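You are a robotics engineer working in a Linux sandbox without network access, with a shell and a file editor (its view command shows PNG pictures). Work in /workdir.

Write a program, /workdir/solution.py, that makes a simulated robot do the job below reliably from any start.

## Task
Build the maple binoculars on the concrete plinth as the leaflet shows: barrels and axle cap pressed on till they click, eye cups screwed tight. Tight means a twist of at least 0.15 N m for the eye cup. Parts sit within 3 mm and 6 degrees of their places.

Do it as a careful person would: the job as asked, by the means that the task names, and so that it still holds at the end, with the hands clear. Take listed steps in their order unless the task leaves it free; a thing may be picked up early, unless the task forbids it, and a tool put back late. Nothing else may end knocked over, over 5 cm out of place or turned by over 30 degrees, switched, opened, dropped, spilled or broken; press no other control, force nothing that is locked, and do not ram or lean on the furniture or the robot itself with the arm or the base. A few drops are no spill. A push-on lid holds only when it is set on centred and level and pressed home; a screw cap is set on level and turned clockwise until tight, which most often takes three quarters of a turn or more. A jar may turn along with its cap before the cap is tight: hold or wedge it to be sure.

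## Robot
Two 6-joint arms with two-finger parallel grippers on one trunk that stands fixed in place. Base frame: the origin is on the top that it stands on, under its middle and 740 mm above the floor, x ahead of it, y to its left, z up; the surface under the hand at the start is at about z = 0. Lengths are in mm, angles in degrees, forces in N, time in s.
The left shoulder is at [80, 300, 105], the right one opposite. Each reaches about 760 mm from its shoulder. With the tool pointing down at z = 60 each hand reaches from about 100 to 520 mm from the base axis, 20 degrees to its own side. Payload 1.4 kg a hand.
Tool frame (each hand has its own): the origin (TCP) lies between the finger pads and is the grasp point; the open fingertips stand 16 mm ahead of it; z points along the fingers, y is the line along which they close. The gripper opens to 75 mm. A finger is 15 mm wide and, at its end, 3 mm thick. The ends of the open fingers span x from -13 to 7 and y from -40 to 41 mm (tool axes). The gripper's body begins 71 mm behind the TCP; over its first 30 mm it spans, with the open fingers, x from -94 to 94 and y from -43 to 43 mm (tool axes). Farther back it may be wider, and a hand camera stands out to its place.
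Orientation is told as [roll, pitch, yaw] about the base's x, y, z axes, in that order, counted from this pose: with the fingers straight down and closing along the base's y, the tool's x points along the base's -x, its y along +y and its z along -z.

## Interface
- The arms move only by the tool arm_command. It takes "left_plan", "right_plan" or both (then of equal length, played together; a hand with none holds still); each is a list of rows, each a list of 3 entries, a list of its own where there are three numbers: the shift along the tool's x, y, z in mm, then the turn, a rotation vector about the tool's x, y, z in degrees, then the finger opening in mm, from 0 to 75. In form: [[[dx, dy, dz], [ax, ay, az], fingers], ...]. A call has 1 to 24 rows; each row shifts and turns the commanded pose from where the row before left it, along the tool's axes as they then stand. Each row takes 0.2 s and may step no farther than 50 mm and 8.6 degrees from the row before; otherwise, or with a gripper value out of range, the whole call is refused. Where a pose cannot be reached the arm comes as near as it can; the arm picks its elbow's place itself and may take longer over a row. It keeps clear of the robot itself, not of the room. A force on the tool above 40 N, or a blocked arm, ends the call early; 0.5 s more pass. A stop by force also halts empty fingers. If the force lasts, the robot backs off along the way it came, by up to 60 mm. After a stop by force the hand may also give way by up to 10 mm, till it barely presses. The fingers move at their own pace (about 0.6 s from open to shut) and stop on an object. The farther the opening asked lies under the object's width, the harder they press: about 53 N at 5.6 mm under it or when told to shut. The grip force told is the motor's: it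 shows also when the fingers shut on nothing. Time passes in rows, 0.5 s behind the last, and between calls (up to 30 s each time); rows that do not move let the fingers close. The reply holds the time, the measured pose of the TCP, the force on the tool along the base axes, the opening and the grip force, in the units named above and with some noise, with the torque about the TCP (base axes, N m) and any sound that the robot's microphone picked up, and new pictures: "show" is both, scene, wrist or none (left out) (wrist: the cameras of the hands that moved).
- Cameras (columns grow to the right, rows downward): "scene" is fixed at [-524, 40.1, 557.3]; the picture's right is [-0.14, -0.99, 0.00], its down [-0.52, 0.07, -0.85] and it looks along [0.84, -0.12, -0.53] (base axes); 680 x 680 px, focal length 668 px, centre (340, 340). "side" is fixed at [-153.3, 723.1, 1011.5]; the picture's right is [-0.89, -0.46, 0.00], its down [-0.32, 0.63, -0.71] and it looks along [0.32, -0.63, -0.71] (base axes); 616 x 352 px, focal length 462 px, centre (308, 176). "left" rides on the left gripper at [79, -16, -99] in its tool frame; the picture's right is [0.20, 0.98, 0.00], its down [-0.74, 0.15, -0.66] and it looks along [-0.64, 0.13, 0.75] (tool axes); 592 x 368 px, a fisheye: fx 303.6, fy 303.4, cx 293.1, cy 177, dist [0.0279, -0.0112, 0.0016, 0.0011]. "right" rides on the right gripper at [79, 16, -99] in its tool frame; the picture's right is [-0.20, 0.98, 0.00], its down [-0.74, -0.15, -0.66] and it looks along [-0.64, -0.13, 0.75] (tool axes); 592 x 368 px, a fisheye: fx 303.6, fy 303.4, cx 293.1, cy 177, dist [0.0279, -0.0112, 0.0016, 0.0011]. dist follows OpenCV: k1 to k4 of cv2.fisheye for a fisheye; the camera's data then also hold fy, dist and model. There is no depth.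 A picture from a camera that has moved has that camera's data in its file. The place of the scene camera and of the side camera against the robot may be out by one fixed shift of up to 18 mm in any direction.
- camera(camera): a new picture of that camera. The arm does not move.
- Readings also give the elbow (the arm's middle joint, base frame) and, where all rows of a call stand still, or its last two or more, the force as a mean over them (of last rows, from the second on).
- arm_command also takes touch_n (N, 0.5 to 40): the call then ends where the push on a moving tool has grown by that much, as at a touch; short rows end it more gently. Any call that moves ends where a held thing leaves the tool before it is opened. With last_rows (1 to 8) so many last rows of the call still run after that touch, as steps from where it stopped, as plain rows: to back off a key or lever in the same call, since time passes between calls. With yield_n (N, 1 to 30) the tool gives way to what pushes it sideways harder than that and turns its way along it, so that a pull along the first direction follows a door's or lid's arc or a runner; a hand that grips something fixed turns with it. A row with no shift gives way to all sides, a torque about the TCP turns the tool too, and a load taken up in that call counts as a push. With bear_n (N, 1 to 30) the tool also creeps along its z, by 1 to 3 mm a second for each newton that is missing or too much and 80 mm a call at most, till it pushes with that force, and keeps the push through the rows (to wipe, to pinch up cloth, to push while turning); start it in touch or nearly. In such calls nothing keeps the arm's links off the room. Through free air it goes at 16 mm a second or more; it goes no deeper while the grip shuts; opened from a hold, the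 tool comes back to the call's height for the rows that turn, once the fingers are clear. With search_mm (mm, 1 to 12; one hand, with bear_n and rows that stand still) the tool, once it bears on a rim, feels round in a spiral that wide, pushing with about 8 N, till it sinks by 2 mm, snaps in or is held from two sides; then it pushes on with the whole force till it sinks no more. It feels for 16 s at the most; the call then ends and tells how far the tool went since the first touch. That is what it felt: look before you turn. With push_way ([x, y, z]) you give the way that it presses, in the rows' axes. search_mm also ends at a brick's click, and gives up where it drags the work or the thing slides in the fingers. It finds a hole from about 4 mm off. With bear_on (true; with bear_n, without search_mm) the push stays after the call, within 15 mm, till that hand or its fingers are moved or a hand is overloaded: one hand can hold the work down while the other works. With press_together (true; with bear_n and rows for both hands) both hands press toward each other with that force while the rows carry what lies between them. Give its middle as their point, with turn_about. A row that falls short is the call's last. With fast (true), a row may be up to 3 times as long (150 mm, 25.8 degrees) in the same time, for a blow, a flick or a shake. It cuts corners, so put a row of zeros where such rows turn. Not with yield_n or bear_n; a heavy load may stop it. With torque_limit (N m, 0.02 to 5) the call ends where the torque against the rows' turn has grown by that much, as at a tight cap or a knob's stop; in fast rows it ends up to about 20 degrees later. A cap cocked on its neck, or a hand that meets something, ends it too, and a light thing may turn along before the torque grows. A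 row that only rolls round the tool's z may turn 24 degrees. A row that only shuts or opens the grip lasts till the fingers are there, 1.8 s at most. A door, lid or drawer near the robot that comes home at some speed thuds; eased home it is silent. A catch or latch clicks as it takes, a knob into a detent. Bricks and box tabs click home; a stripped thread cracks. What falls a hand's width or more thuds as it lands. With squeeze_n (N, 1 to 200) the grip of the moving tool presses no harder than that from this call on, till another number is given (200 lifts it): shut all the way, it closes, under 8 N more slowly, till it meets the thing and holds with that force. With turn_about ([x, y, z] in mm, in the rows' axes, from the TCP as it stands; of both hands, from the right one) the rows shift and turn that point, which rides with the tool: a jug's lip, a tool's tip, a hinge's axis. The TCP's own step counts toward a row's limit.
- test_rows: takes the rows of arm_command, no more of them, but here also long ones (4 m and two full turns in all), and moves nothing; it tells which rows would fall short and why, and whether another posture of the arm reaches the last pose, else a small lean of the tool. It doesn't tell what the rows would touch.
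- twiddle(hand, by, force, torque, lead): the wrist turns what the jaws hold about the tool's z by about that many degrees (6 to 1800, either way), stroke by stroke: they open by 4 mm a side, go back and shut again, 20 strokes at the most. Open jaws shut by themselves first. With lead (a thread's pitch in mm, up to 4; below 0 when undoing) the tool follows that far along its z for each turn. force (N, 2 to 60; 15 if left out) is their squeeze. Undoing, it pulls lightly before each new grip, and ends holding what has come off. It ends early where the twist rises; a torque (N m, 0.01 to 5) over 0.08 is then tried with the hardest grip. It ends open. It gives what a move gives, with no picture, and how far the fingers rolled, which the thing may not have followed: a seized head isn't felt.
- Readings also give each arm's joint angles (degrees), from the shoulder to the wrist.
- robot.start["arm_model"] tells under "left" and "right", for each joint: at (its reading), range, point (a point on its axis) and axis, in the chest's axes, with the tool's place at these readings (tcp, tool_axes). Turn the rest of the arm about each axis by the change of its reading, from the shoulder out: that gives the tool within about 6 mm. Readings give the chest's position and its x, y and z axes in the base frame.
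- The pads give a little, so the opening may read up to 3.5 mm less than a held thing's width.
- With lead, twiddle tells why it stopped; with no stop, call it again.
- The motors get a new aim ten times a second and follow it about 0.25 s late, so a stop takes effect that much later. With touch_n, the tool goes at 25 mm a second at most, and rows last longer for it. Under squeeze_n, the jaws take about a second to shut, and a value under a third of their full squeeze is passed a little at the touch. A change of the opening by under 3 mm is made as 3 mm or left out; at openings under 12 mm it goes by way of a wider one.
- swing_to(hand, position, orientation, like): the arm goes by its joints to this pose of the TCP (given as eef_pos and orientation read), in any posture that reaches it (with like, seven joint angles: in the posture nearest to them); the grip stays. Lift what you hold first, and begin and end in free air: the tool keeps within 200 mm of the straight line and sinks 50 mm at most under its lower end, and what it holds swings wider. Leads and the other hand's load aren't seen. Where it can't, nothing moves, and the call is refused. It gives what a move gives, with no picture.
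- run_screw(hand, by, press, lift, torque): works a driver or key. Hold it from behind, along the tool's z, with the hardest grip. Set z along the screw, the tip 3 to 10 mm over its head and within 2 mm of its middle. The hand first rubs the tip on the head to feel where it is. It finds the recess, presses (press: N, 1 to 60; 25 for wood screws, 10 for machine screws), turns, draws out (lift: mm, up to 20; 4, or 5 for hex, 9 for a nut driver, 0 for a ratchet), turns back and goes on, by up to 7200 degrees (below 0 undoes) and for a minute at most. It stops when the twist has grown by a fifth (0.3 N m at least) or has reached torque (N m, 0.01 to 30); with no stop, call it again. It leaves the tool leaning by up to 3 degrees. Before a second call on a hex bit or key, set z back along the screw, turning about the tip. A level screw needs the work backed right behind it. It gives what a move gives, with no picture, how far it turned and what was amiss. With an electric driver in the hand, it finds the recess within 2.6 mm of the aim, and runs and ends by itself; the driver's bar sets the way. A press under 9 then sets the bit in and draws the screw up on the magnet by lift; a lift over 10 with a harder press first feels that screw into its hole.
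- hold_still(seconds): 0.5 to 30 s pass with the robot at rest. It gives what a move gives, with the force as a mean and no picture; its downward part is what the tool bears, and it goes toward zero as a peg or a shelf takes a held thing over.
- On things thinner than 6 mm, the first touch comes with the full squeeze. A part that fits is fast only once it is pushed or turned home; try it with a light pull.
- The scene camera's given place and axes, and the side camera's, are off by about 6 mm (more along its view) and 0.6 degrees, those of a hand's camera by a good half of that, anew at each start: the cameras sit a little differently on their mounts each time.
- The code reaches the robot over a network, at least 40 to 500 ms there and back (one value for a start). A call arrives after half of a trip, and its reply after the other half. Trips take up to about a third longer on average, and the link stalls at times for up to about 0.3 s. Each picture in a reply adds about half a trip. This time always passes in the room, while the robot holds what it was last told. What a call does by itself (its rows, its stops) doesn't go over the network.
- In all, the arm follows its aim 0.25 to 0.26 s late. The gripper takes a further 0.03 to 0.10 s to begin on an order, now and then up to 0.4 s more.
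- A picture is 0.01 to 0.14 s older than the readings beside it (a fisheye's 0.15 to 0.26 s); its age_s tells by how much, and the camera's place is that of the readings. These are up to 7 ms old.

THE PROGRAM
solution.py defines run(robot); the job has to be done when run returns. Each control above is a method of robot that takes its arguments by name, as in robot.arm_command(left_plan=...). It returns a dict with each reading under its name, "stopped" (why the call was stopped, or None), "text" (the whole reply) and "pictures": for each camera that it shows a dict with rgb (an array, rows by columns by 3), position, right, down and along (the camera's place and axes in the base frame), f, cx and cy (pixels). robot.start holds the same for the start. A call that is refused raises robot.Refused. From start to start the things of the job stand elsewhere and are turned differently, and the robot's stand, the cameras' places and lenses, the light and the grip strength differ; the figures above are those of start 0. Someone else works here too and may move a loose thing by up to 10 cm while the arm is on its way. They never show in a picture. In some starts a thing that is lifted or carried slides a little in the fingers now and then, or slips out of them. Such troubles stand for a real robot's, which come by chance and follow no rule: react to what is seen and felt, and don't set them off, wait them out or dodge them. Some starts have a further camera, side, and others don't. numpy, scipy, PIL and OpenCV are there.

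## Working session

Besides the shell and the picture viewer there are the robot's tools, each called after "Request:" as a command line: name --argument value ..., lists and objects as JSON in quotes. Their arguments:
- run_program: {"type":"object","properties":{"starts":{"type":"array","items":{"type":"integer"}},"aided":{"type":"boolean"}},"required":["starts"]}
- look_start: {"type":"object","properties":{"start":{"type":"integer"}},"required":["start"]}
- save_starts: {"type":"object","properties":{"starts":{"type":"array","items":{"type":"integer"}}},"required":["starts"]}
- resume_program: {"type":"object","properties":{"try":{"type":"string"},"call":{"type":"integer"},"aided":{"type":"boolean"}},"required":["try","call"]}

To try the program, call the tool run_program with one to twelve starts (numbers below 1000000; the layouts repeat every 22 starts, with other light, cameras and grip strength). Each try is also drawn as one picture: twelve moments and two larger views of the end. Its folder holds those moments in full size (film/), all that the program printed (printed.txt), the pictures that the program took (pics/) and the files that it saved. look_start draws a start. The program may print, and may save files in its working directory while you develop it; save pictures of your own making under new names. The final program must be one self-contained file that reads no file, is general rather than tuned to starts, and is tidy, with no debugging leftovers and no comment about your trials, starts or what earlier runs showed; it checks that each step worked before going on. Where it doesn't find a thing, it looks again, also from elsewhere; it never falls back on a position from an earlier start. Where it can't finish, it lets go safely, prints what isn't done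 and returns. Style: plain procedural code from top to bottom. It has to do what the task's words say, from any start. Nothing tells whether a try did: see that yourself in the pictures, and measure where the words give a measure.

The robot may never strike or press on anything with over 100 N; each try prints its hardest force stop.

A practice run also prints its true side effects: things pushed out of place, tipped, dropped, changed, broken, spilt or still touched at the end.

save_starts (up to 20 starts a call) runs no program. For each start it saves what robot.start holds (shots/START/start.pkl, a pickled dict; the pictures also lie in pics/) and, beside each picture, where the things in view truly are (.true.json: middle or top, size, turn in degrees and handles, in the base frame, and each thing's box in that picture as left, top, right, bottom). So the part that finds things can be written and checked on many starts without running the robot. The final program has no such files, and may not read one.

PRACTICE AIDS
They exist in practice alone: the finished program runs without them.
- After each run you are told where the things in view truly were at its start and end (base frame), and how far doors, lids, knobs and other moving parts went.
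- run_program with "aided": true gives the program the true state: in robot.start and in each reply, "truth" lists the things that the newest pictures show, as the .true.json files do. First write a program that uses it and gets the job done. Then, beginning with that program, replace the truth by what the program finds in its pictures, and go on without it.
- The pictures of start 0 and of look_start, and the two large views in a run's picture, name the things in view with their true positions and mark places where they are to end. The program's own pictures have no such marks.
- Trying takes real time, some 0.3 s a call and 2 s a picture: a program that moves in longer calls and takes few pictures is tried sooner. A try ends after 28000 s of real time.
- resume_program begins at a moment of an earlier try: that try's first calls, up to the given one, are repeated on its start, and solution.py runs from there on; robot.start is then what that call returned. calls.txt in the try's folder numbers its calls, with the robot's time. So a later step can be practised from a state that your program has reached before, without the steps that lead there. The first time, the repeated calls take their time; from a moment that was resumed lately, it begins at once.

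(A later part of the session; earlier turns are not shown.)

```bash
cd /workdir && cat src/1_base.py src/2_arm.py
```

```text
"""Builds the maple binoculars on the concrete plinth, as the leaflet shows.

The hand cameras find the parts by colour and outline. Every picture is matched
against edge models of the parts, and one Kalman filter keeps both the parts'
poses and the errors of the arms' readings. Each part is then gripped, measured
in the hand, lined up over its place, put on, and checked.

Lengths are in mm, angles in degrees, forces in N. A pose is a 4 x 4 matrix.
"""
import itertools
from types import SimpleNamespace as Record

import cv2
import numpy as np
from numpy.linalg import inv, norm
from scipy.linalg import block_diag
from scipy.spatial import ConvexHull

DEG = np.pi / 180
UP = np.array([0.0, 0.0, 1.0])
job = Record()  # all that is known about the robot and the table; filled by begin()


class Trouble(Exception):
    """A step has not worked."""


# ---------------------------------------------------------------- poses

def rotation(vector):
    return cv2.Rodrigues(np.array(vector, float) * DEG)[0]


def rotvec(matrix):
    return cv2.Rodrigues(np.ascontiguousarray(matrix[:3, :3]))[0].ravel() / DEG


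def shift(x=0.0, y=0.0, z=0.0):
    pose = np.eye(4)
    pose[:3, 3] = x, y, z
    return pose


def turn(axis, angle):
    """The pose, or array of poses, turned about axis 0, 1 or 2."""
    angle = np.asarray(angle, float) * DEG
    i, j = (axis + 1) % 3, (axis + 2) % 3
    pose = np.zeros(angle.shape + (4, 4))
    pose[..., axis, axis] = pose[..., 3, 3] = 1
    pose[..., i, i] = pose[..., j, j] = np.cos(angle)
    pose[..., j, i] = np.sin(angle)
    pose[..., i, j] = -np.sin(angle)
    return pose


def apply(pose, points):
    return points @ np.swapaxes(pose[..., :3, :3], -1, -2) + (
        pose[:3, 3] if pose.ndim == 2 else pose[..., None, :3, 3])


def nudge(pose, step):
    """The pose shifted by step[:3] and turned about its own origin by step[3:]."""
    moved = pose.copy()
    moved[:3, 3] += step[:3]
    moved[:3, :3] = rotation(step[3:]) @ pose[:3, :3]
    return moved


def gap(start, end):
    """The step that nudges start into end."""
    return np.r_[end[:3, 3] - start[:3, 3], rotvec(end[:3, :3] @ start[:3, :3].T)]


def lever(offset):
    """Maps a step of a body to the step of its point at this offset."""
    matrix = np.eye(6)
    matrix[:3, 3:] = np.cross(np.eye(3), offset).T * DEG
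    return matrix


def unit(vectors):
    return vectors / (norm(vectors, axis=-1, keepdims=True) + 1e-12)


def wrap(angle, period=360):
    return (angle + period / 2) % period - period / 2


def heading(vector):
    return np.arctan2(vector[1], vector[0]) / DEG


def slant(pose):
    """The angle between the pose's z and the vertical."""
    return np.arccos(np.clip(pose[2, 2], -1, 1)) / DEG


def grid(*axes):
    return np.stack(np.meshgrid(*axes, indexing="ij"), -1).reshape(-1, len(axes)).astype(float)


# ---------------------------------------------------------------- the shapes of the parts

AROUND = turn(2, np.arange(1, 360, 2))[:, :2, 0]


def solid(z0, z1, r0, r1=None, x=(0, 0), y=0, narrow=0.0, holes=()):
    """A layer of a part: all within a radius of a flat core, less round holes (x, radius).

    The radius goes from r0 at the bottom to r1 at the top, and loses narrow per mm of x.
    """
    return Record(z0=z0, z1=z1, r0=r0, r1=r0 if r1 is None else r1, x0=x[0], x1=x[1], y=y,
                  narrow=narrow, holes=holes)


def side_distance(layer, points):
    x, y, z = points[..., 0], np.abs(points[..., 1]), points[..., 2]
    core = np.minimum(np.maximum(x - 1.08 * layer.narrow * y, layer.x0), layer.x1)
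    radius = layer.r0 - layer.narrow * (core - layer.x0)
    if layer.r1 != layer.r0:
        radius = radius + np.interp(z, [layer.z0, layer.z1], [0, layer.r1 - layer.r0])
    return np.hypot(x - core, np.maximum(y - layer.y, 0)) - radius


def distance_to(layers, points):
    """The signed distance of points from a shape whose holes are filled."""
    nearest = np.full(points.shape[:-1], np.inf)
    for layer in layers:
        side = side_distance(layer, points)
        level = np.maximum(layer.z0 - points[..., 2], points[..., 2] - layer.z1)
        both = np.hypot(np.maximum(side, 0), np.maximum(level, 0))
        nearest = np.minimum(nearest, both + np.minimum(np.maximum(side, level), 0))
    return nearest


def filled(layers, points):
    result = np.zeros(len(points), bool)
    for layer in layers:
        inside = (side_distance(layer, points) < 0) & (points[:, 2] > layer.z0) & (points[:, 2] < layer.z1)
        for x, radius in layer.holes:
            inside &= np.hypot(points[:, 0] - x, points[:, 1]) > radius
        result |= inside
    return result


def outline(layer, radius):
    """The points of a layer's outline that face the directions AROUND."""
    x = np.where(AROUND[:, 0] > layer.narrow, layer.x1, layer.x0)
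    core = np.c_[x, np.sign(AROUND[:, 1]) * layer.y]
    return core + AROUND * (radius - layer.narrow * (x - layer.x0))[:, None]


def spread(loop, z, spacing):
    """Evenly spaced points on a closed line at height z, with their tangents."""
    loop = np.vstack([loop, loop[:1]])
    length = np.r_[0, np.cumsum(norm(np.diff(loop, axis=0), axis=1))]
    count = int(np.clip(length[-1] / spacing, 12, 110))
    at = (np.arange(count) + 0.5) * length[-1] / count
    before, after = (np.c_[np.interp(at + d, length, loop[:, 0]), np.interp(at + d, length, loop[:, 1]),
                           np.full(count, z)] for d in (-0.3, 0.3))
    return (before + after) / 2, unit(after - before) * length[-1] / count


def rims(layers):
    """Points on the sharp edges of a shape, and tangents as long as the points' spacing."""
    points, tangents = [], []
    for layer in layers:
        for z, radius in ((layer.z0, layer.r0), (layer.z1, layer.r1)):
            for loop in [outline(layer, radius)] + [AROUND * r + [x, 0] for x, r in layer.holes]:
                on, along = spread(loop, z, 2.5)
                out = np.cross(unit(along), UP)
                sharp = sum(filled(layers, on + 0.5 * a * out + 0.1 * b * UP).astype(int)
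                            for a in (-1, 1) for b in (-1, 1)) % 2 == 1
                points.append(on[sharp] + (0.5 * UP if z == 0 else 0))
                tangents.append(along[sharp])
    return np.vstack(points), np.vstack(tangents)


def packing(layers):
    """Balls that cover a shape's surface, as rows of x, y, z and radius."""
    rows = []
    for layer in layers:
        radius = max(layer.r0, layer.r1)
        spans = ((layer.x0 - radius, layer.x1 + radius), (-layer.y - radius, layer.y + radius), (layer.z0, layer.z1))
        rows.append(grid(*[np.linspace(a + 3, b - 3, int((b - a) / 9) + 2) if b - a > 9 else [(a + b) / 2]
                           for a, b in spans]))
    centres = np.vstack(rows)
    centres = centres[np.abs(distance_to(layers, centres) + 4) < 5]
    return np.c_[centres, np.full(len(centres), 5)]


def shape(colour, layers, period=0, lying=None):
    """A kind of part. It looks alike every period degrees about its z (0: round).

    lying is its slant and the height of its origin when it rests on its side.
    """
    points, tangents = rims(layers)
    hulls = [np.vstack([np.c_[outline(layer, r)[::6], np.full(30, z)]
                        for z, r in ((layer.z0, layer.r0), (layer.z1, layer.r1))]) for layer in layers]
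    skin = np.vstack(hulls)
    middle = (skin.min(0) + skin.max(0)) / 2
    return Record(colour=colour, layers=layers, period=period, lying=lying, rim=points, rim_along=tangents,
                  hulls=hulls, body=[hull for hull, layer in zip(hulls, layers) if layer.r0 > 5],
                  balls=packing(layers), skin=skin, middle=middle, size=norm(skin - middle, axis=1).max(),
                  height=layers[-1].z1)


def ring(colour, radius, height):
    return shape(colour, [solid(0, height, radius, holes=[(0, 3.9)])], lying=(90, radius))


BARREL_X, PIN_X = 52, 32  # from the middle of the plinth to a barrel and to an eyepiece pin
SHAPES = {
    "plinth": shape("concrete", [
        solid(0, 21.9, 5.2, x=(-90, 90), y=40),
        solid(21.9, 31.2, 5.2, x=(-90, 90), y=40, holes=[(-BARREL_X, 28.4), (BARREL_X, 28.4)])], period=180),
    "lens hood": shape("walnut", [
        solid(0, 24.4, 27.7, holes=[(0, 17.6)]), solid(24.4, 31.8, 23.2, holes=[(0, 21)])], lying=(90, 28)),
    "lens": shape("blue", [solid(0, 12.9, 20.4)], lying=(90, 20.5)),
    "barrel": shape("maple", [
        solid(0, 15.7, 27.6, 28.3, holes=[(0, 24.1)]), solid(15.7, 18.2, 28.3),
        solid(18.2, 52.5, 28.3, 21.4), solid(52.5, 74.5, 7.8)], lying=(100.6, 31.1)),
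    "bridge": shape("walnut", [
        solid(0, 8.8, 20.9, x=(-BARREL_X, BARREL_X), holes=[(-BARREL_X, 8.1), (BARREL_X, 8.1)]),
        solid(8.8, 17.3, 3.9, x=(-30, -30)), solid(8.8, 17.3, 3.9, x=(30, 30)), solid(8.8, 72.1, 3.3)], period=180),
    "prism housing": shape("maple", [
        solid(0, 31.2, 23.8, x=(0, 19.7), narrow=0.37), solid(31.2, 77.4, 3.3, x=(20, 20))], period=360),
    "yoke": shape("walnut", [
        solid(0, 9.7, 14.9, x=(-PIN_X, PIN_X), holes=[(-PIN_X, 4), (0, 4), (PIN_X, 4)])], period=180),
    "focus ring": ring("walnut", 12.9, 11.9),
    "dioptre ring": ring("red", 12.9, 11.0),
    "axle cap": shape("brass", [solid(0, 9.8, 8.0), solid(9.8, 13.9, 8.0, 4.7)], lying=(90, 8)),
    "long eyepiece": ring("maple", 12.0, 25.4),
    "short eyepiece": ring("maple", 12.0, 13.2),
    "eye cup": shape("black", [
        solid(0, 10.6, 12.8, holes=[(0, 4.3)]), solid(10.6, 14, 12.8, holes=[(0, 8.6)]),
        solid(14, 16.5, 15.2, holes=[(0, 8.6)])], lying=(80.5, 13)),
}
PAIRED = ("lens hood", "lens", "barrel", "prism housing", "eye cup")


# ---------------------------------------------------------------- the arms

JOINT_AXES = (2, 1, 1, 1, 0, 2)
LINKS = [shift(), shift(20, 0, 105.1), shift(0, 0, 264), shift(-60, 0, 245.05), shift(0, 0, 74), shift()]
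TOOL = shift(44, 0, 166.3)
DOWN = turn(1, 180)
LOWEST = np.array([-148, -88, 16, -88, -88, -118])
HIGHEST = np.array([148, 118, 175, 88, 88, 118])

# What lies between an arm's readings and its true pose: where its base stands, the joints' zeros, their
# give under load, their play, a rest that is new in each picture, and how the camera sits on its mount.
BASE, ZERO, FLEX, PLAY, JITTER, MOUNT = (slice(i, i + 6) for i in range(0, 36, 6))
ERROR_MEAN = np.array([0, 0, 0, 0, 0, 0,
                       0, 0, 0, 0, 0, 0,
                       0, 0.05, 0, 0.57, 1.0, 0,
                       -0.17, -0.05, -0.04, -0.08, -0.12, -0.1,
                       0, 0, 0, 0, 0, 0,
                       0, 0, 0, 0, 0, 0], float)
ERROR_SPREAD = np.array([6, 6, 6, 0.5, 0.5, 0.01,
                         1, 1, 1.5, 2.5, 2.5, 2.5,
                         0.01, 0.06, 0.1, 0.3, 0.5, 0.01,
                         0.06, 0.06, 0.06, 0.08, 0.08, 0.08,
                         0.04, 0.04, 0.05, 0.1, 0.1, 0.1,
                         2, 2, 2, 0.35, 0.35, 0.35])


def chain(base, joints):
    """The poses of the six links and of the tool, for one posture or an array of them."""
    poses = []
    for j, (link, axis) in enumerate(zip(LINKS, JOINT_AXES)):
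        base = base @ link @ turn(axis, joints[..., j])
        poses.append(base)
    return np.stack(poses + [base @ TOOL], -3)


def solve(base, tool):
    """The joint angles for a tool pose, or for an array of them; NaN where the arm is too short."""
    wrist = inv(base) @ tool @ inv(TOOL)
    x, y, z = (wrist[..., i, 3] for i in range(3))
    swivel = np.arctan2(y, x) / DEG
    hand = turn(2, -swivel) @ wrist
    pitch = np.arctan2(hand[..., 0, 2], hand[..., 2, 2]) % (2 * np.pi)
    out = np.hypot(x, y) - 20 - 74 * np.sin(pitch)
    up = z - 105.1 - 74 * np.cos(pitch)
    upper, fore = 264, np.hypot(60, 245.05)
    cosine = (out ** 2 + up ** 2 - upper ** 2 - fore ** 2) / (2 * upper * fore)
    bend = np.arccos(np.where(np.abs(cosine) <= 1, cosine, np.nan))
    shoulder = np.arctan2(out, up) - np.arctan2(fore * np.sin(bend), upper + fore * cosine)
    elbow = bend + np.arctan2(60, 245.05)
    return np.stack([swivel * DEG, shoulder, elbow, pitch - shoulder - elbow,
                     np.arcsin(-np.clip(hand[..., 1, 2], -1, 1)),
                     np.arctan2(hand[..., 1, 0], hand[..., 1, 1])], -1) / DEG


def joint_axes(poses):
    return np.stack([poses[..., j, :3, axis] for j, axis in enumerate(JOINT_AXES)], -2)


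def jacobian(poses, point):
    """How a point on the hand shifts and turns for a degree of each joint."""
    axes = joint_axes(poses)
    return np.vstack([np.cross(axes, point - poses[:6, :3, 3]).T * DEG, axes.T])


def loads(joints):
    """The torque of the arm's weight on each joint, in N m."""
    poses = chain(np.eye(4), joints)
    at = poses[..., :6, :3, 3]
    hand = (poses[..., 5, :, :] @ [8, 0, 70, 1])[..., None, :3]
    centres = np.concatenate([(at[..., :4, :] + at[..., 1:5, :]) / 2, at[..., 4:5, :], hand], -2)
    weights = 9.81 * np.array([0, 1.2, 1.0, 0.4, 0.4, 0.6])[:, None]
    carried = np.triu(np.ones((6, 6)))
    moments = carried @ (centres * weights) - at * (carried @ weights)
    return (np.cross(moments, -UP) * joint_axes(poses)).sum(-1) / 1000


def true_base(arm):
    return nudge(arm.base, arm.error[BASE])


def joint_error(arm, joints, lean):
    return arm.error[ZERO] + arm.error[FLEX] * loads(joints) + arm.error[PLAY] * lean + arm.error[JITTER]


def posture(arm):
    """The joint angles as they truly stand."""
    return arm.read + joint_error(arm, arm.read, arm.lean)


def tool_pose(arm, joints=None):
    return chain(true_base(arm), posture(arm) if joints is None else joints)[..., 6, :, :]


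def mount(arm):
    return nudge(arm.mount, arm.error[MOUNT])


def slack(arm, joints):
    """How far the postures are from the nearest joint limit."""
    read = joints - arm.error[ZERO]
    return np.nan_to_num(np.minimum(read - LOWEST, HIGHEST - read).min(-1), nan=-99)


def pointing(yaw, tilt):
    """The tool with level closing line, its fingers leaning by tilt towards the heading yaw."""
    return turn(2, yaw) @ turn(1, -np.asarray(tilt)) @ DOWN


# ---------------------------------------------------------------- the shape of the hand

# Cuts through a finger: z, x of its back, and its inner and outer face counted from the half opening.
FINGER = np.array([(16, -5.5, 0, 2.7), (-10.8, -29, 1.2, 7.6), (-33, -48, 2.1, 16.7), (-58, -80, 3, 27)])
FINGER_FRONT = 7


def convex(corners):
    return Record(corners=corners, faces=np.unique(ConvexHull(corners).equations.round(4), axis=0))


def finger_piece(cuts, side):
    return convex(np.vstack([grid([back, FINGER_FRONT], [side * inner, side * outer], [z])
                             for z, back, inner, outer in cuts]))


FINGER_PIECES = [(side, finger_piece(cuts, side)) for side in (-1, 1) for cuts in (FINGER[:2], FINGER[1:])]
HAND_PIECES = FINGER_PIECES + [(0, convex(grid([-10, 14], [-66, 66], [-100, -58])))]


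def balls_along(start, end, radius, side=0, spacing=None):
    """Rows of x, y, z, radius, and the side of the finger that they move with."""
    count = int(np.ceil(norm(np.subtract(end, start)) / (spacing or radius))) + 1
    return np.c_[np.linspace(start, end, count), np.tile([radius, side], (count, 1))]


def finger_balls(side):
    rows = []
    for z in (14.6, 11, 6, 0, -7, -15, -25, -36, -48):
        back, inner, outer = (np.interp(-z, -FINGER[:, 0], FINGER[:, i]) for i in (1, 2, 3))
        radius, y = (outer - inner) / 2, side * (outer + inner) / 2
        rows.append(balls_along((back + radius, y, z), (FINGER_FRONT - radius, y, z), radius, side, 2 * radius + 1.5))
    return np.vstack(rows)


def hand_balls(camera):
    body = [balls_along((x, -42, -80), (x, 42, -80), 24, spacing=28) for x in (-72, -40, -8)]
    return np.vstack([finger_balls(-1), finger_balls(1)] + body + [
        balls_along((-44, 0, -120), (-44, 0, -166), 42), balls_along(camera, camera, 22),
        balls_along((0, camera[1], -130), (60, camera[1], -112), 14, spacing=20)])


LINK_BALLS = {1: balls_along((0, 0, 70), (0, 0, 264), 40), 2: balls_along((-60, 0, 30), (-60, 0, 245), 38),
              3: balls_along((0, 0, 37), (0, 0, 74), 40)}
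```

```bash
cd /workdir && cat src/3_see.py src/4_find.py
```

```text
# ---------------------------------------------------------------- pictures

# Log red/green and log blue/green, counted from those of the table top.
COLOURS = {"table": (0, 0), "grey": (0.16, 0.12), "concrete": (0.2, -0.04), "maple": (0.31, -0.13),
           "walnut": (0.52, -0.21), "red": (1.1, 0.02), "blue": (-0.45, 0.6), "brass": (0.42, -0.8),
           "floor": (-0.05, 0.22)}
COLOUR_INDEX = {name: i for i, name in enumerate(list(COLOURS) + ["black"])}


def picture_pose(picture):
    left, _, right = np.linalg.svd(np.array([picture["right"], picture["down"], picture["along"]]).T)
    pose = shift(*picture["position"])
    pose[:3, :3] = left @ right
    return pose


def colour_map(rgb, camera):
    """Names each pixel's colour. The table top is the reference, which takes out the camera's cast."""
    light = np.log(cv2.GaussianBlur(rgb.astype(np.float32), (0, 0), 1.0) + 6)
    red, blue, green = light[..., 0] - light[..., 1], light[..., 2] - light[..., 1], light[..., 1]
    table = (red < -0.07) & (red > -0.35) & (blue < 0.03) & (blue > -0.3) & (green > 3.8)
    if table.mean() > 0.1 or camera not in job.table_colour:
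        job.table_colour[camera] = [np.median(c[table]) if table.any() else usual
                                    for c, usual in ((red, -0.15), (blue, -0.09), (green, 4.6))]
    red, blue, green = (c - own for c, own in zip((red, blue, green), job.table_colour[camera]))
    names = np.argmin([(red - a) ** 2 + (blue - b) ** 2 for a, b in COLOURS.values()], 0).astype(np.uint8)
    names[(names <= COLOUR_INDEX["concrete"]) & (names > 0) & (green < -0.35)] = COLOUR_INDEX["black"]
    names[(names == 0) & (green < -1.1)] = COLOUR_INDEX["black"]
    return names


def new_view(picture, camera):
    rgb = np.asarray(picture["rgb"])
    view = Record(focal=np.array([picture["f"], picture.get("fy", picture["f"])]),
                  centre=np.array([picture["cx"], picture["cy"]]), dist=picture.get("dist"),
                  limit=np.array(rgb.shape[1::-1]) - 1, pose=picture_pose(picture), arm=job.arms.get(camera),
                  tone=cv2.GaussianBlur(np.sqrt(rgb.astype(np.float32) + 6), (0, 0), 0.5),
                  colours=colour_map(rgb, camera), light=job.table_colour[camera][2],
                  hand=np.zeros(rgb.shape[:2], np.uint8), seen={})
    if view.arm:
        view.read = solve(view.arm.base, view.pose @ inv(view.arm.mount))
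        view.lean, view.width = view.arm.lean, view.arm.width
        for side, piece in HAND_PIECES:
            corners = apply(inv(mount(view.arm)) @ shift(y=side * view.width / 2), piece.corners)
            between = np.linspace(corners[:, None], corners[None], 7).reshape(-1, 3)
            paint(view.hand, project(view, between[between[:, 2] > 1]))
        view.hand = cv2.dilate(view.hand, np.ones((7, 7)))
    return view


def fisheye_gain(view, angle):
    return 1 + np.polyval(list(view.dist)[::-1] + [0], angle ** 2)


def project(view, points):
    """The pixels of points that are given in the camera's axes."""
    if view.dist is None:
        scale = 1 / np.maximum(points[..., 2], 1)
    else:
        off = np.hypot(points[..., 0], points[..., 1]) + 1e-9
        angle = np.arctan2(off, points[..., 2])
        scale = angle * fisheye_gain(view, np.minimum(angle, 1.5)) / off
    return points[..., :2] * scale[..., None] * view.focal + view.centre


def on_level(view, pixels, z):
    """Where the pixels' rays meet the height z; far away for rays that do not go down."""
    flat = (np.asarray(pixels, float) - view.centre) / view.focal
    off = norm(flat, axis=-1, keepdims=True)
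    angle = np.arctan(off)
    if view.dist is not None:
        for _ in range(5):
            angle = off / fisheye_gain(view, angle)
    ray = np.concatenate([unit(flat) * np.sin(angle), np.cos(angle)], -1) @ view.pose[:3, :3].T
    return view.pose[:3, 3] + ray * np.abs(view.pose[2, 3] - z) / np.maximum(-ray[..., 2:], 0.01)


def within(view, pixels, border=0):
    return ((pixels >= border) & (pixels <= view.limit - border)).all(-1)


def sample(image, pixels):
    x, y = (np.clip(pixels[..., i] + 0.5, 0, image.shape[1 - i] - 1).astype(int) for i in (0, 1))
    return image[y, x]


def paint(mask, pixels):
    cv2.fillConvexPoly(mask, cv2.convexHull(np.round(pixels * 8).astype(np.int32)), 1, shift=3)


def silhouette(view, hulls, pose):
    """The mask of a shape at this pose in the camera's axes."""
    mask = np.zeros_like(view.hand)
    for hull in hulls:
        paint(mask, project(view, apply(pose, hull)))
    return mask


# ---------------------------------------------------------------- what a picture should show

def place_camera(view):
    """Updates the view's pose, and how that pose depends on the arm's errors."""
    arm = view.arm
    poses = chain(true_base(arm), view.read + joint_error(arm, view.read, view.lean))
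    view.pose = poses[6] @ mount(arm)
    joints = jacobian(poses, view.pose[:3, 3])
    view.by_error = np.hstack([lever(view.pose[:3, 3] - true_base(arm)[:3, 3]), joints, joints * loads(view.read),
                               joints * view.lean, joints, block_diag(poses[6, :3, :3], poses[6, :3, :3])])


def world_pose(part):
    """A held part's pose is kept in the axes of that hand's camera."""
    return tool_pose(part.holder) @ mount(part.holder) @ part.pose if part.holder else part.pose


def seen_pose(view, part):
    return part.pose if part.holder is view.arm else inv(view.pose) @ world_pose(part)


def seen_by_state(view, part):
    """How the part's pose in the camera's axes depends on the filter's state."""
    matrix = np.zeros((6, len(job.doubt)))
    if part.holder:
        matrix[:, part.slot] = np.eye(6)
    else:
        axes = block_diag(view.pose[:3, :3].T, view.pose[:3, :3].T)
        matrix[:, part.slot] = axes
        matrix[:, view.arm.slot] = -axes @ lever(part.pose[:3, 3] - view.pose[:3, 3]) @ view.by_error
    return matrix


def edges(form, eye):
    """The rims of a shape and the lines where its sides turn away from the eye."""
    points, tangents = [form.rim], [form.rim_along]
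    for layer in form.layers:
        foot, rise, grow = outline(layer, layer.r0), layer.z1 - layer.z0, layer.r1 - layer.r0
        facing = ((eye[:2] - foot) * AROUND).sum(1) > grow / rise * (eye[2] - layer.z0)
        count = int(rise / 2)
        for i in np.flatnonzero(facing != np.roll(facing, 1)):
            along = np.r_[AROUND[i] * grow, rise] / count
            points.append(np.r_[foot[i], layer.z0] + (np.arange(count)[:, None] + 0.5) * along)
            tangents.append(np.tile(along, (count, 1)))
    return np.vstack(points), np.vstack(tangents)


def behind_layers(layers, points, eye, margin):
    """Which points the layers, grown by the margin, hide from the eye."""
    way = eye - points
    way[np.abs(way) < 1e-6] = 1e-6
    start = 0.5 / norm(way, axis=1)
    flat = (way[:, :2] ** 2).sum(1)
    hidden = np.zeros(len(points), bool)
    for layer in layers:
        ends = (np.array([[layer.z0 + 0.1], [layer.z1 - 0.1]]) - points[:, 2]) / way[:, 2]
        enter, leave = np.maximum(ends.min(0), start), np.minimum(ends.max(0), 1)
        closest = [((x - points[:, 0]) * way[:, 0] - points[:, 1] * way[:, 1]) / flat for x in {layer.x0, layer.x1}]
        steps = np.minimum(np.maximum([enter, leave, -points[:, 1] / way[:, 1]] + closest, enter), leave)
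        on = points + steps[..., None] * way
        blocked = (enter < leave) & (side_distance(layer, on).min(0) < margin)
        for x, radius in layer.holes:
            blocked &= np.hypot(on[:2, :, 0] - x, on[:2, :, 1]).max(0) > radius - margin
        hidden |= blocked
    return hidden


def behind_hand(arm, width, points):
    """Which points, given in the camera's axes, the hand hides."""
    hidden = np.zeros(len(points), bool)
    for side, piece in HAND_PIECES:
        camera = shift(y=-side * width / 2) @ mount(arm)
        room = 1.0 - piece.faces[:, 3] - piece.faces[:, :3] @ camera[:3, 3]
        rate = points @ camera[:3, :3].T @ piece.faces[:, :3].T + 1e-9
        enter = np.where(rate < 0, room / rate, 0).max(1)
        hidden |= enter < np.where(rate > 0, room / rate, 1).min(1).clip(max=1)
    return hidden


def visible_edges(view, part, pose):
    eye = inv(pose)[:3, 3]
    points, tangents = edges(part.form, eye)
    seen = apply(pose, points)
    keep = within(view, project(view, seen), 4)
    keep[keep] = ~behind_layers(part.form.layers, points[keep], eye, -0.15)
    keep[keep] = ~behind_hand(view.arm, view.width, seen[keep])
    middle = apply(pose, part.form.middle)
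    for other in job.parts:
        if other is part or not keep.any():
            continue
        other_pose = seen_pose(view, other)
        centre = apply(other_pose, other.form.middle)
        along = np.clip(centre @ middle / (middle @ middle), 0, 1)
        if norm(centre - along * middle) < other.form.size + part.form.size:
            back = inv(other_pose)
            keep[keep] = ~behind_layers(other.form.layers, apply(back, seen[keep]), back[:3, 3], 0.5)
    return points[keep], tangents[keep]


# ---------------------------------------------------------------- matching edges

def crossing(view, pose, points, tangents):
    """For edge points: pixel, direction across the edge, length in pixels, and pixels across per step of the pose."""
    seen, along = apply(pose, points), tangents @ pose[:3, :3].T
    normal = unit(np.cross(seen, along))
    pixels, across, ahead = project(view, np.stack([seen, seen + 0.1 * normal, seen + 0.1 * along]))
    rate = 10 * norm(across - pixels, axis=1)[:, None]
    by_step = rate * np.c_[normal, np.cross(seen - pose[:3, 3], normal) * DEG]
    return pixels, unit(across - pixels), 10 * norm(ahead - pixels, axis=1), by_step


def contrast(tone, pixels, across):
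    """How strongly brightness and colour change across the edge at these pixels (points x samples x 2)."""
    along = across[:, None, ::-1] * [1, -1]
    change = 0
    for aside, sign in itertools.product((-0.7, 0.7), (-0.5, 0.5)):
        at = (pixels + aside * along + sign * across[:, None]).astype(np.float32)
        change = change + sign * cv2.remap(tone, at, None, cv2.INTER_LINEAR, borderMode=cv2.BORDER_REPLICATE)
    grey = change.mean(-1, keepdims=True)
    return np.sqrt(grey[..., 0] ** 2 + 2 * ((change - grey) ** 2).sum(-1))


def nearest_edge(view, pixels, across, reach):
    """How far across each point the likeliest edge lies, and how strong it is."""
    offsets = np.arange(-reach - 0.5, reach + 0.51, 0.5)
    strength = contrast(view.tone, pixels[:, None] + across[:, None] * offsets[:, None], across)
    left, here, right = strength[:, :-2], strength[:, 1:-1], strength[:, 2:]
    peaks = here * (here >= left) * (here > right)
    best = (np.arange(len(pixels)), (peaks * np.exp(-(offsets[1:-1] / reach) ** 2)).argmax(1))
    fine = 0.25 * (left - right)[best] / np.minimum((left - 2 * here + right)[best], -1e-6)
    return offsets[1:-1][best[1]] + np.clip(fine, -0.25, 0.25), peaks[best]


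def best_shift(view, pixels, across, doubt, reach):
    """The shift in the picture that lays the edge points best on edges."""
    some = slice(None, None, len(pixels) // 100 + 1)
    shifts = grid(*[np.linspace(-reach, reach, int(min(2 * reach + 1, 51)))] * 2)
    unlikely = ((shifts @ inv(doubt + np.eye(2))) * shifts).sum(1)
    shifts, unlikely = shifts[unlikely < 14], unlikely[unlikely < 14]
    strength = contrast(view.tone, pixels[some, None] + shifts, across[some])
    return shifts[(np.minimum(strength, 0.45).mean(0) * (1 - 0.015 * unlikely)).argmax()]


def match(view, part, pose, doubt, farthest=45):
    """Fits the part's edges to the picture, from a pose in the camera's axes that has this covariance.

    Gives the step from that pose, the picture's evidence as information and pull, and the share of edges found.
    """
    points, tangents = visible_edges(view, part, pose)
    if len(points) < 12:
        return None
    pixels, across, length, by_step = crossing(view, pose, points, tangents)
    if length.sum() < 30:
        return None
    step, reaches = np.zeros(6), (2.5, 1.5, 1.5)
    loose = np.sqrt(((by_step @ doubt) * by_step).sum(1).max())
    if loose > 1.0:
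        middle = apply(pose, points.mean(0))
        moves = (project(view, middle + np.eye(3)) - project(view, middle)).T @ lever(middle - pose[:3, 3])[:3]
        spread_px = moves @ doubt @ moves.T
        found = best_shift(view, pixels, across, spread_px, min(3 * loose, farthest))
        step, reaches = doubt @ moves.T @ inv(spread_px + 0.3 * np.eye(2)) @ found, (4, 3, 2.5, 2, 1.5, 1.5)
    for reach in reaches:
        pixels, across, length, by_step = crossing(view, nudge(pose, step), points, tangents)
        offset, strength = nearest_edge(view, pixels, across, reach)
        weight = np.minimum(length / 3, 1) * np.clip((strength - 0.12) / 0.5, 0, 1) / 0.4 ** 2
        wanted, miss = offset + by_step @ step, offset
        for scale in (reach / 2, reach / 3, reach / 4):
            weighed = by_step.T * weight / (1 + (miss / scale) ** 2)
            information, pull = weighed @ by_step, weighed @ wanted
            step = np.linalg.solve(np.eye(6) + doubt @ information, doubt @ pull)
            miss = wanted - by_step @ step
    good = (np.abs(miss) < 0.7) & (strength > 0.2)
    return Record(step=step, pose=nudge(pose, step), information=information, pull=pull,
                  share=length[good].sum() / length.sum(), length=length[good].sum())


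def colour_share(view, part, pose, colour):
    """The share of the part's open surface that shows this colour."""
    mask = cv2.erode(silhouette(view, part.form.body, pose), np.ones((3, 3))) > view.hand
    return np.mean(view.colours[mask] == COLOUR_INDEX[colour]) if mask.sum() > 15 else np.nan


# ---------------------------------------------------------------- the filter

def correct(by_state, information, pull):
    """One Kalman update of the arms' errors and the parts' poses."""
    shared = job.doubt @ by_state.T
    gain = shared @ inv(np.eye(len(pull)) + information @ by_state @ shared)
    change = gain @ pull
    job.doubt -= gain @ information @ shared.T
    job.doubt = (job.doubt + job.doubt.T) / 2
    for arm in job.arms.values():
        arm.error = arm.error + change[arm.slot]
    for part in job.parts:
        part.pose = nudge(part.pose, change[part.slot])


def set_doubt(slot, spreads):
    job.doubt[slot, :] = job.doubt[:, slot] = 0
    job.doubt[slot, slot] = np.diag(np.square(spreads))


def add_doubt(part, spreads):
    job.doubt[part.slot, part.slot] += np.diag(np.square(spreads))


def use_fit(view, part, fit):
    """Enters a fit into the filter, allowing for the bias that blur gives to the edges of small things."""
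    ray = apply(fit.pose, part.form.middle)
    pixel = norm(ray) / view.focal[0]
    bias = block_diag(np.eye(3) * (0.05 + 0.2 * pixel) ** 2 + np.outer(ray, ray) * (0.15 * pixel / part.form.size) ** 2,
                      np.eye(3) * (0.3 * pixel / part.form.size / DEG) ** 2)
    damping = inv(np.eye(6) + fit.information @ bias)
    correct(seen_by_state(view, part), damping @ fit.information, damping @ fit.pull)
    place_camera(view)
    view.seen[part.number] = fit
    part.sightings += 1


def try_part(view, part, farthest=45):
    by_state = seen_by_state(view, part)
    return match(view, part, seen_pose(view, part), by_state @ job.doubt @ by_state.T, farthest)


def in_picture(view, part):
    middle = apply(seen_pose(view, part), part.form.middle)
    return norm(middle) < 40 * part.form.size and within(view, project(view, middle), -300 * part.form.size / norm(middle))


def absorb(view):
    """Matches the known parts in a hand's picture, the plainest first."""
    arm = view.arm
    arm.error[JITTER] = 0
    set_doubt(slice(arm.slot.start + JITTER.start, arm.slot.start + JITTER.stop), ERROR_SPREAD[JITTER])
    place_camera(view)
    view.seen = {}
    parts = [part for part in job.parts if part.holder in (None, arm) and in_picture(view, part)]
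    for part in sorted(parts, key=lambda part: norm(seen_pose(view, part)[:3, 3]) / part.form.size):
        fit = try_part(view, part)
        if fit and fit.share > 0.5 and not colour_share(view, part, fit.pose, "table") > 0.6:
            use_fit(view, part, fit)


# ---------------------------------------------------------------- finding parts

def named(name):
    return [part for part in job.parts if part.name == name]


def lacking():
    return [name for name in SHAPES if len(named(name)) < (2 if name in PAIRED else 1)]


def add_part(name, pose):
    number = min(set(range(MOST_PARTS)) - {part.number for part in job.parts})
    part = Record(name=name, form=SHAPES[name], pose=pose, number=number, slot=slice(72 + 6 * number, 78 + 6 * number),
                  holder=None, built=False, sightings=0)
    job.parts.append(part)
    level = 0.15 if slant(pose) < 1 else 1.0
    set_doubt(part.slot, [40, 40, level, level, level, 10])
    return part


def forget(part):
    job.parts[:] = [other for other in job.parts if other is not part]
    set_doubt(part.slot, np.zeros(6))


def rests(name):
    """The poses in which a part is looked for, each with the period of its turn about the vertical."""
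    form = SHAPES[name]
    found = [(np.eye(4), form.period)]
    if form.lying and (name == "barrel" or name in job.dropped):
        found.append((shift(z=form.lying[1]) @ turn(1, form.lying[0]), 360))
    return found


def guesses(view, blob, name, blind):
    """The poses of a kind of part that cover a patch of colour best, each with its overlap."""
    form = SHAPES[name]
    rows, columns = np.nonzero(blob)
    centre, to_camera, found = np.array([columns.mean(), rows.mean()]), inv(view.pose), []
    for rest, period in rests(name):
        middle = apply(rest, np.vstack(form.body)).mean(0)
        aim = on_level(view, centre, middle[2])
        if norm(aim - view.pose[:3, 3]) > 30 * form.size:
            continue
        for yaw in range(0, max(period, 1), 12):
            pose = shift(*aim[:2]) @ turn(2, yaw) @ shift(*-middle[:2]) @ rest
            mask = silhouette(view, form.body, to_camera @ pose)
            moments = cv2.moments(mask & ~blind, True)
            if not 0.5 < moments["m00"] / len(rows) < 2:
                continue
            pose[:3, 3] += aim - on_level(view, np.array([moments["m10"], moments["m01"]]) / moments["m00"], middle[2])
            mask = silhouette(view, form.body, to_camera @ pose)
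            whole, mask = cv2.countNonZero(mask), mask & ~blind
            if cv2.countNonZero(mask) > 0.6 * whole:
                found.append((cv2.countNonZero(mask & blob) / cv2.countNonZero(mask | blob), name, pose))
    return sorted(found, key=lambda guess: -guess[0])[:3]


def identify(view, blob, colour, blind):
    """Adds the part that a patch of colour shows, if it plainly shows one that is lacking."""
    found = [guess for name, form in SHAPES.items() if form.colour == colour
             for guess in guesses(view, blob, name, blind) if guess[0] > 0.6]
    if not found or not any(name in lacking() for _, name, _ in found):
        return
    scored = []
    for overlap, name, pose in found:
        part = add_part(name, pose)
        fit = try_part(view, part, farthest=3)
        forget(part)
        if fit and fit.share > 0.55:
            scored.append((overlap + fit.share, name, view.pose @ fit.pose, pose, fit))
    if not scored:
        return
    score, name, _, pose, fit = max(scored, key=lambda entry: entry[0])
    rival = max([entry[0] for entry in scored if entry[1] != name], default=0)
    mask = silhouette(view, SHAPES[name].body, fit.pose)
    around = (cv2.dilate(mask, np.ones((13, 13))) > cv2.dilate(mask, np.ones((7, 7)))) & (blind == 0)
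    on_table = around.any() and np.mean(view.colours[around] == COLOUR_INDEX["table"]) > 0.55
    if name in lacking() and on_table and score > 1.35 and score > rival + 0.12:
        use_fit(view, add_part(name, pose), fit)


def discover(view):
    """Looks in a hand's picture for the parts that are not known yet, the large patches first."""
    blind = view.hand.copy()
    for part in job.parts:
        if in_picture(view, part):
            blind |= cv2.dilate(silhouette(view, part.form.hulls, seen_pose(view, part)), np.ones((5, 5)))
    patches = []
    for colour in {SHAPES[name].colour for name in lacking()}:
        mask = (view.colours == COLOUR_INDEX[colour]).astype(np.uint8) & ~blind
        mask = cv2.morphologyEx(mask, cv2.MORPH_OPEN, np.ones((3, 3)))
        for contour in cv2.findContours(mask, cv2.RETR_EXTERNAL, cv2.CHAIN_APPROX_SIMPLE)[0]:
            if cv2.contourArea(contour) > 50 and within(view, contour[:, 0], 1).mean() > 0.9:
                patches.append((cv2.contourArea(contour), colour, contour))
    for _, colour, contour in sorted(patches, key=lambda patch: -patch[0]):
        blob = cv2.drawContours(np.zeros_like(blind), [contour], 0, 1, -1)
        around = (cv2.dilate(blob, np.ones((13, 13))) > cv2.dilate(blob, np.ones((7, 7)))) & (blind == 0)
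        if around.any() and np.mean(view.colours[around] == COLOUR_INDEX["table"]) > 0.4:
            identify(view, blob, colour, blind)
```

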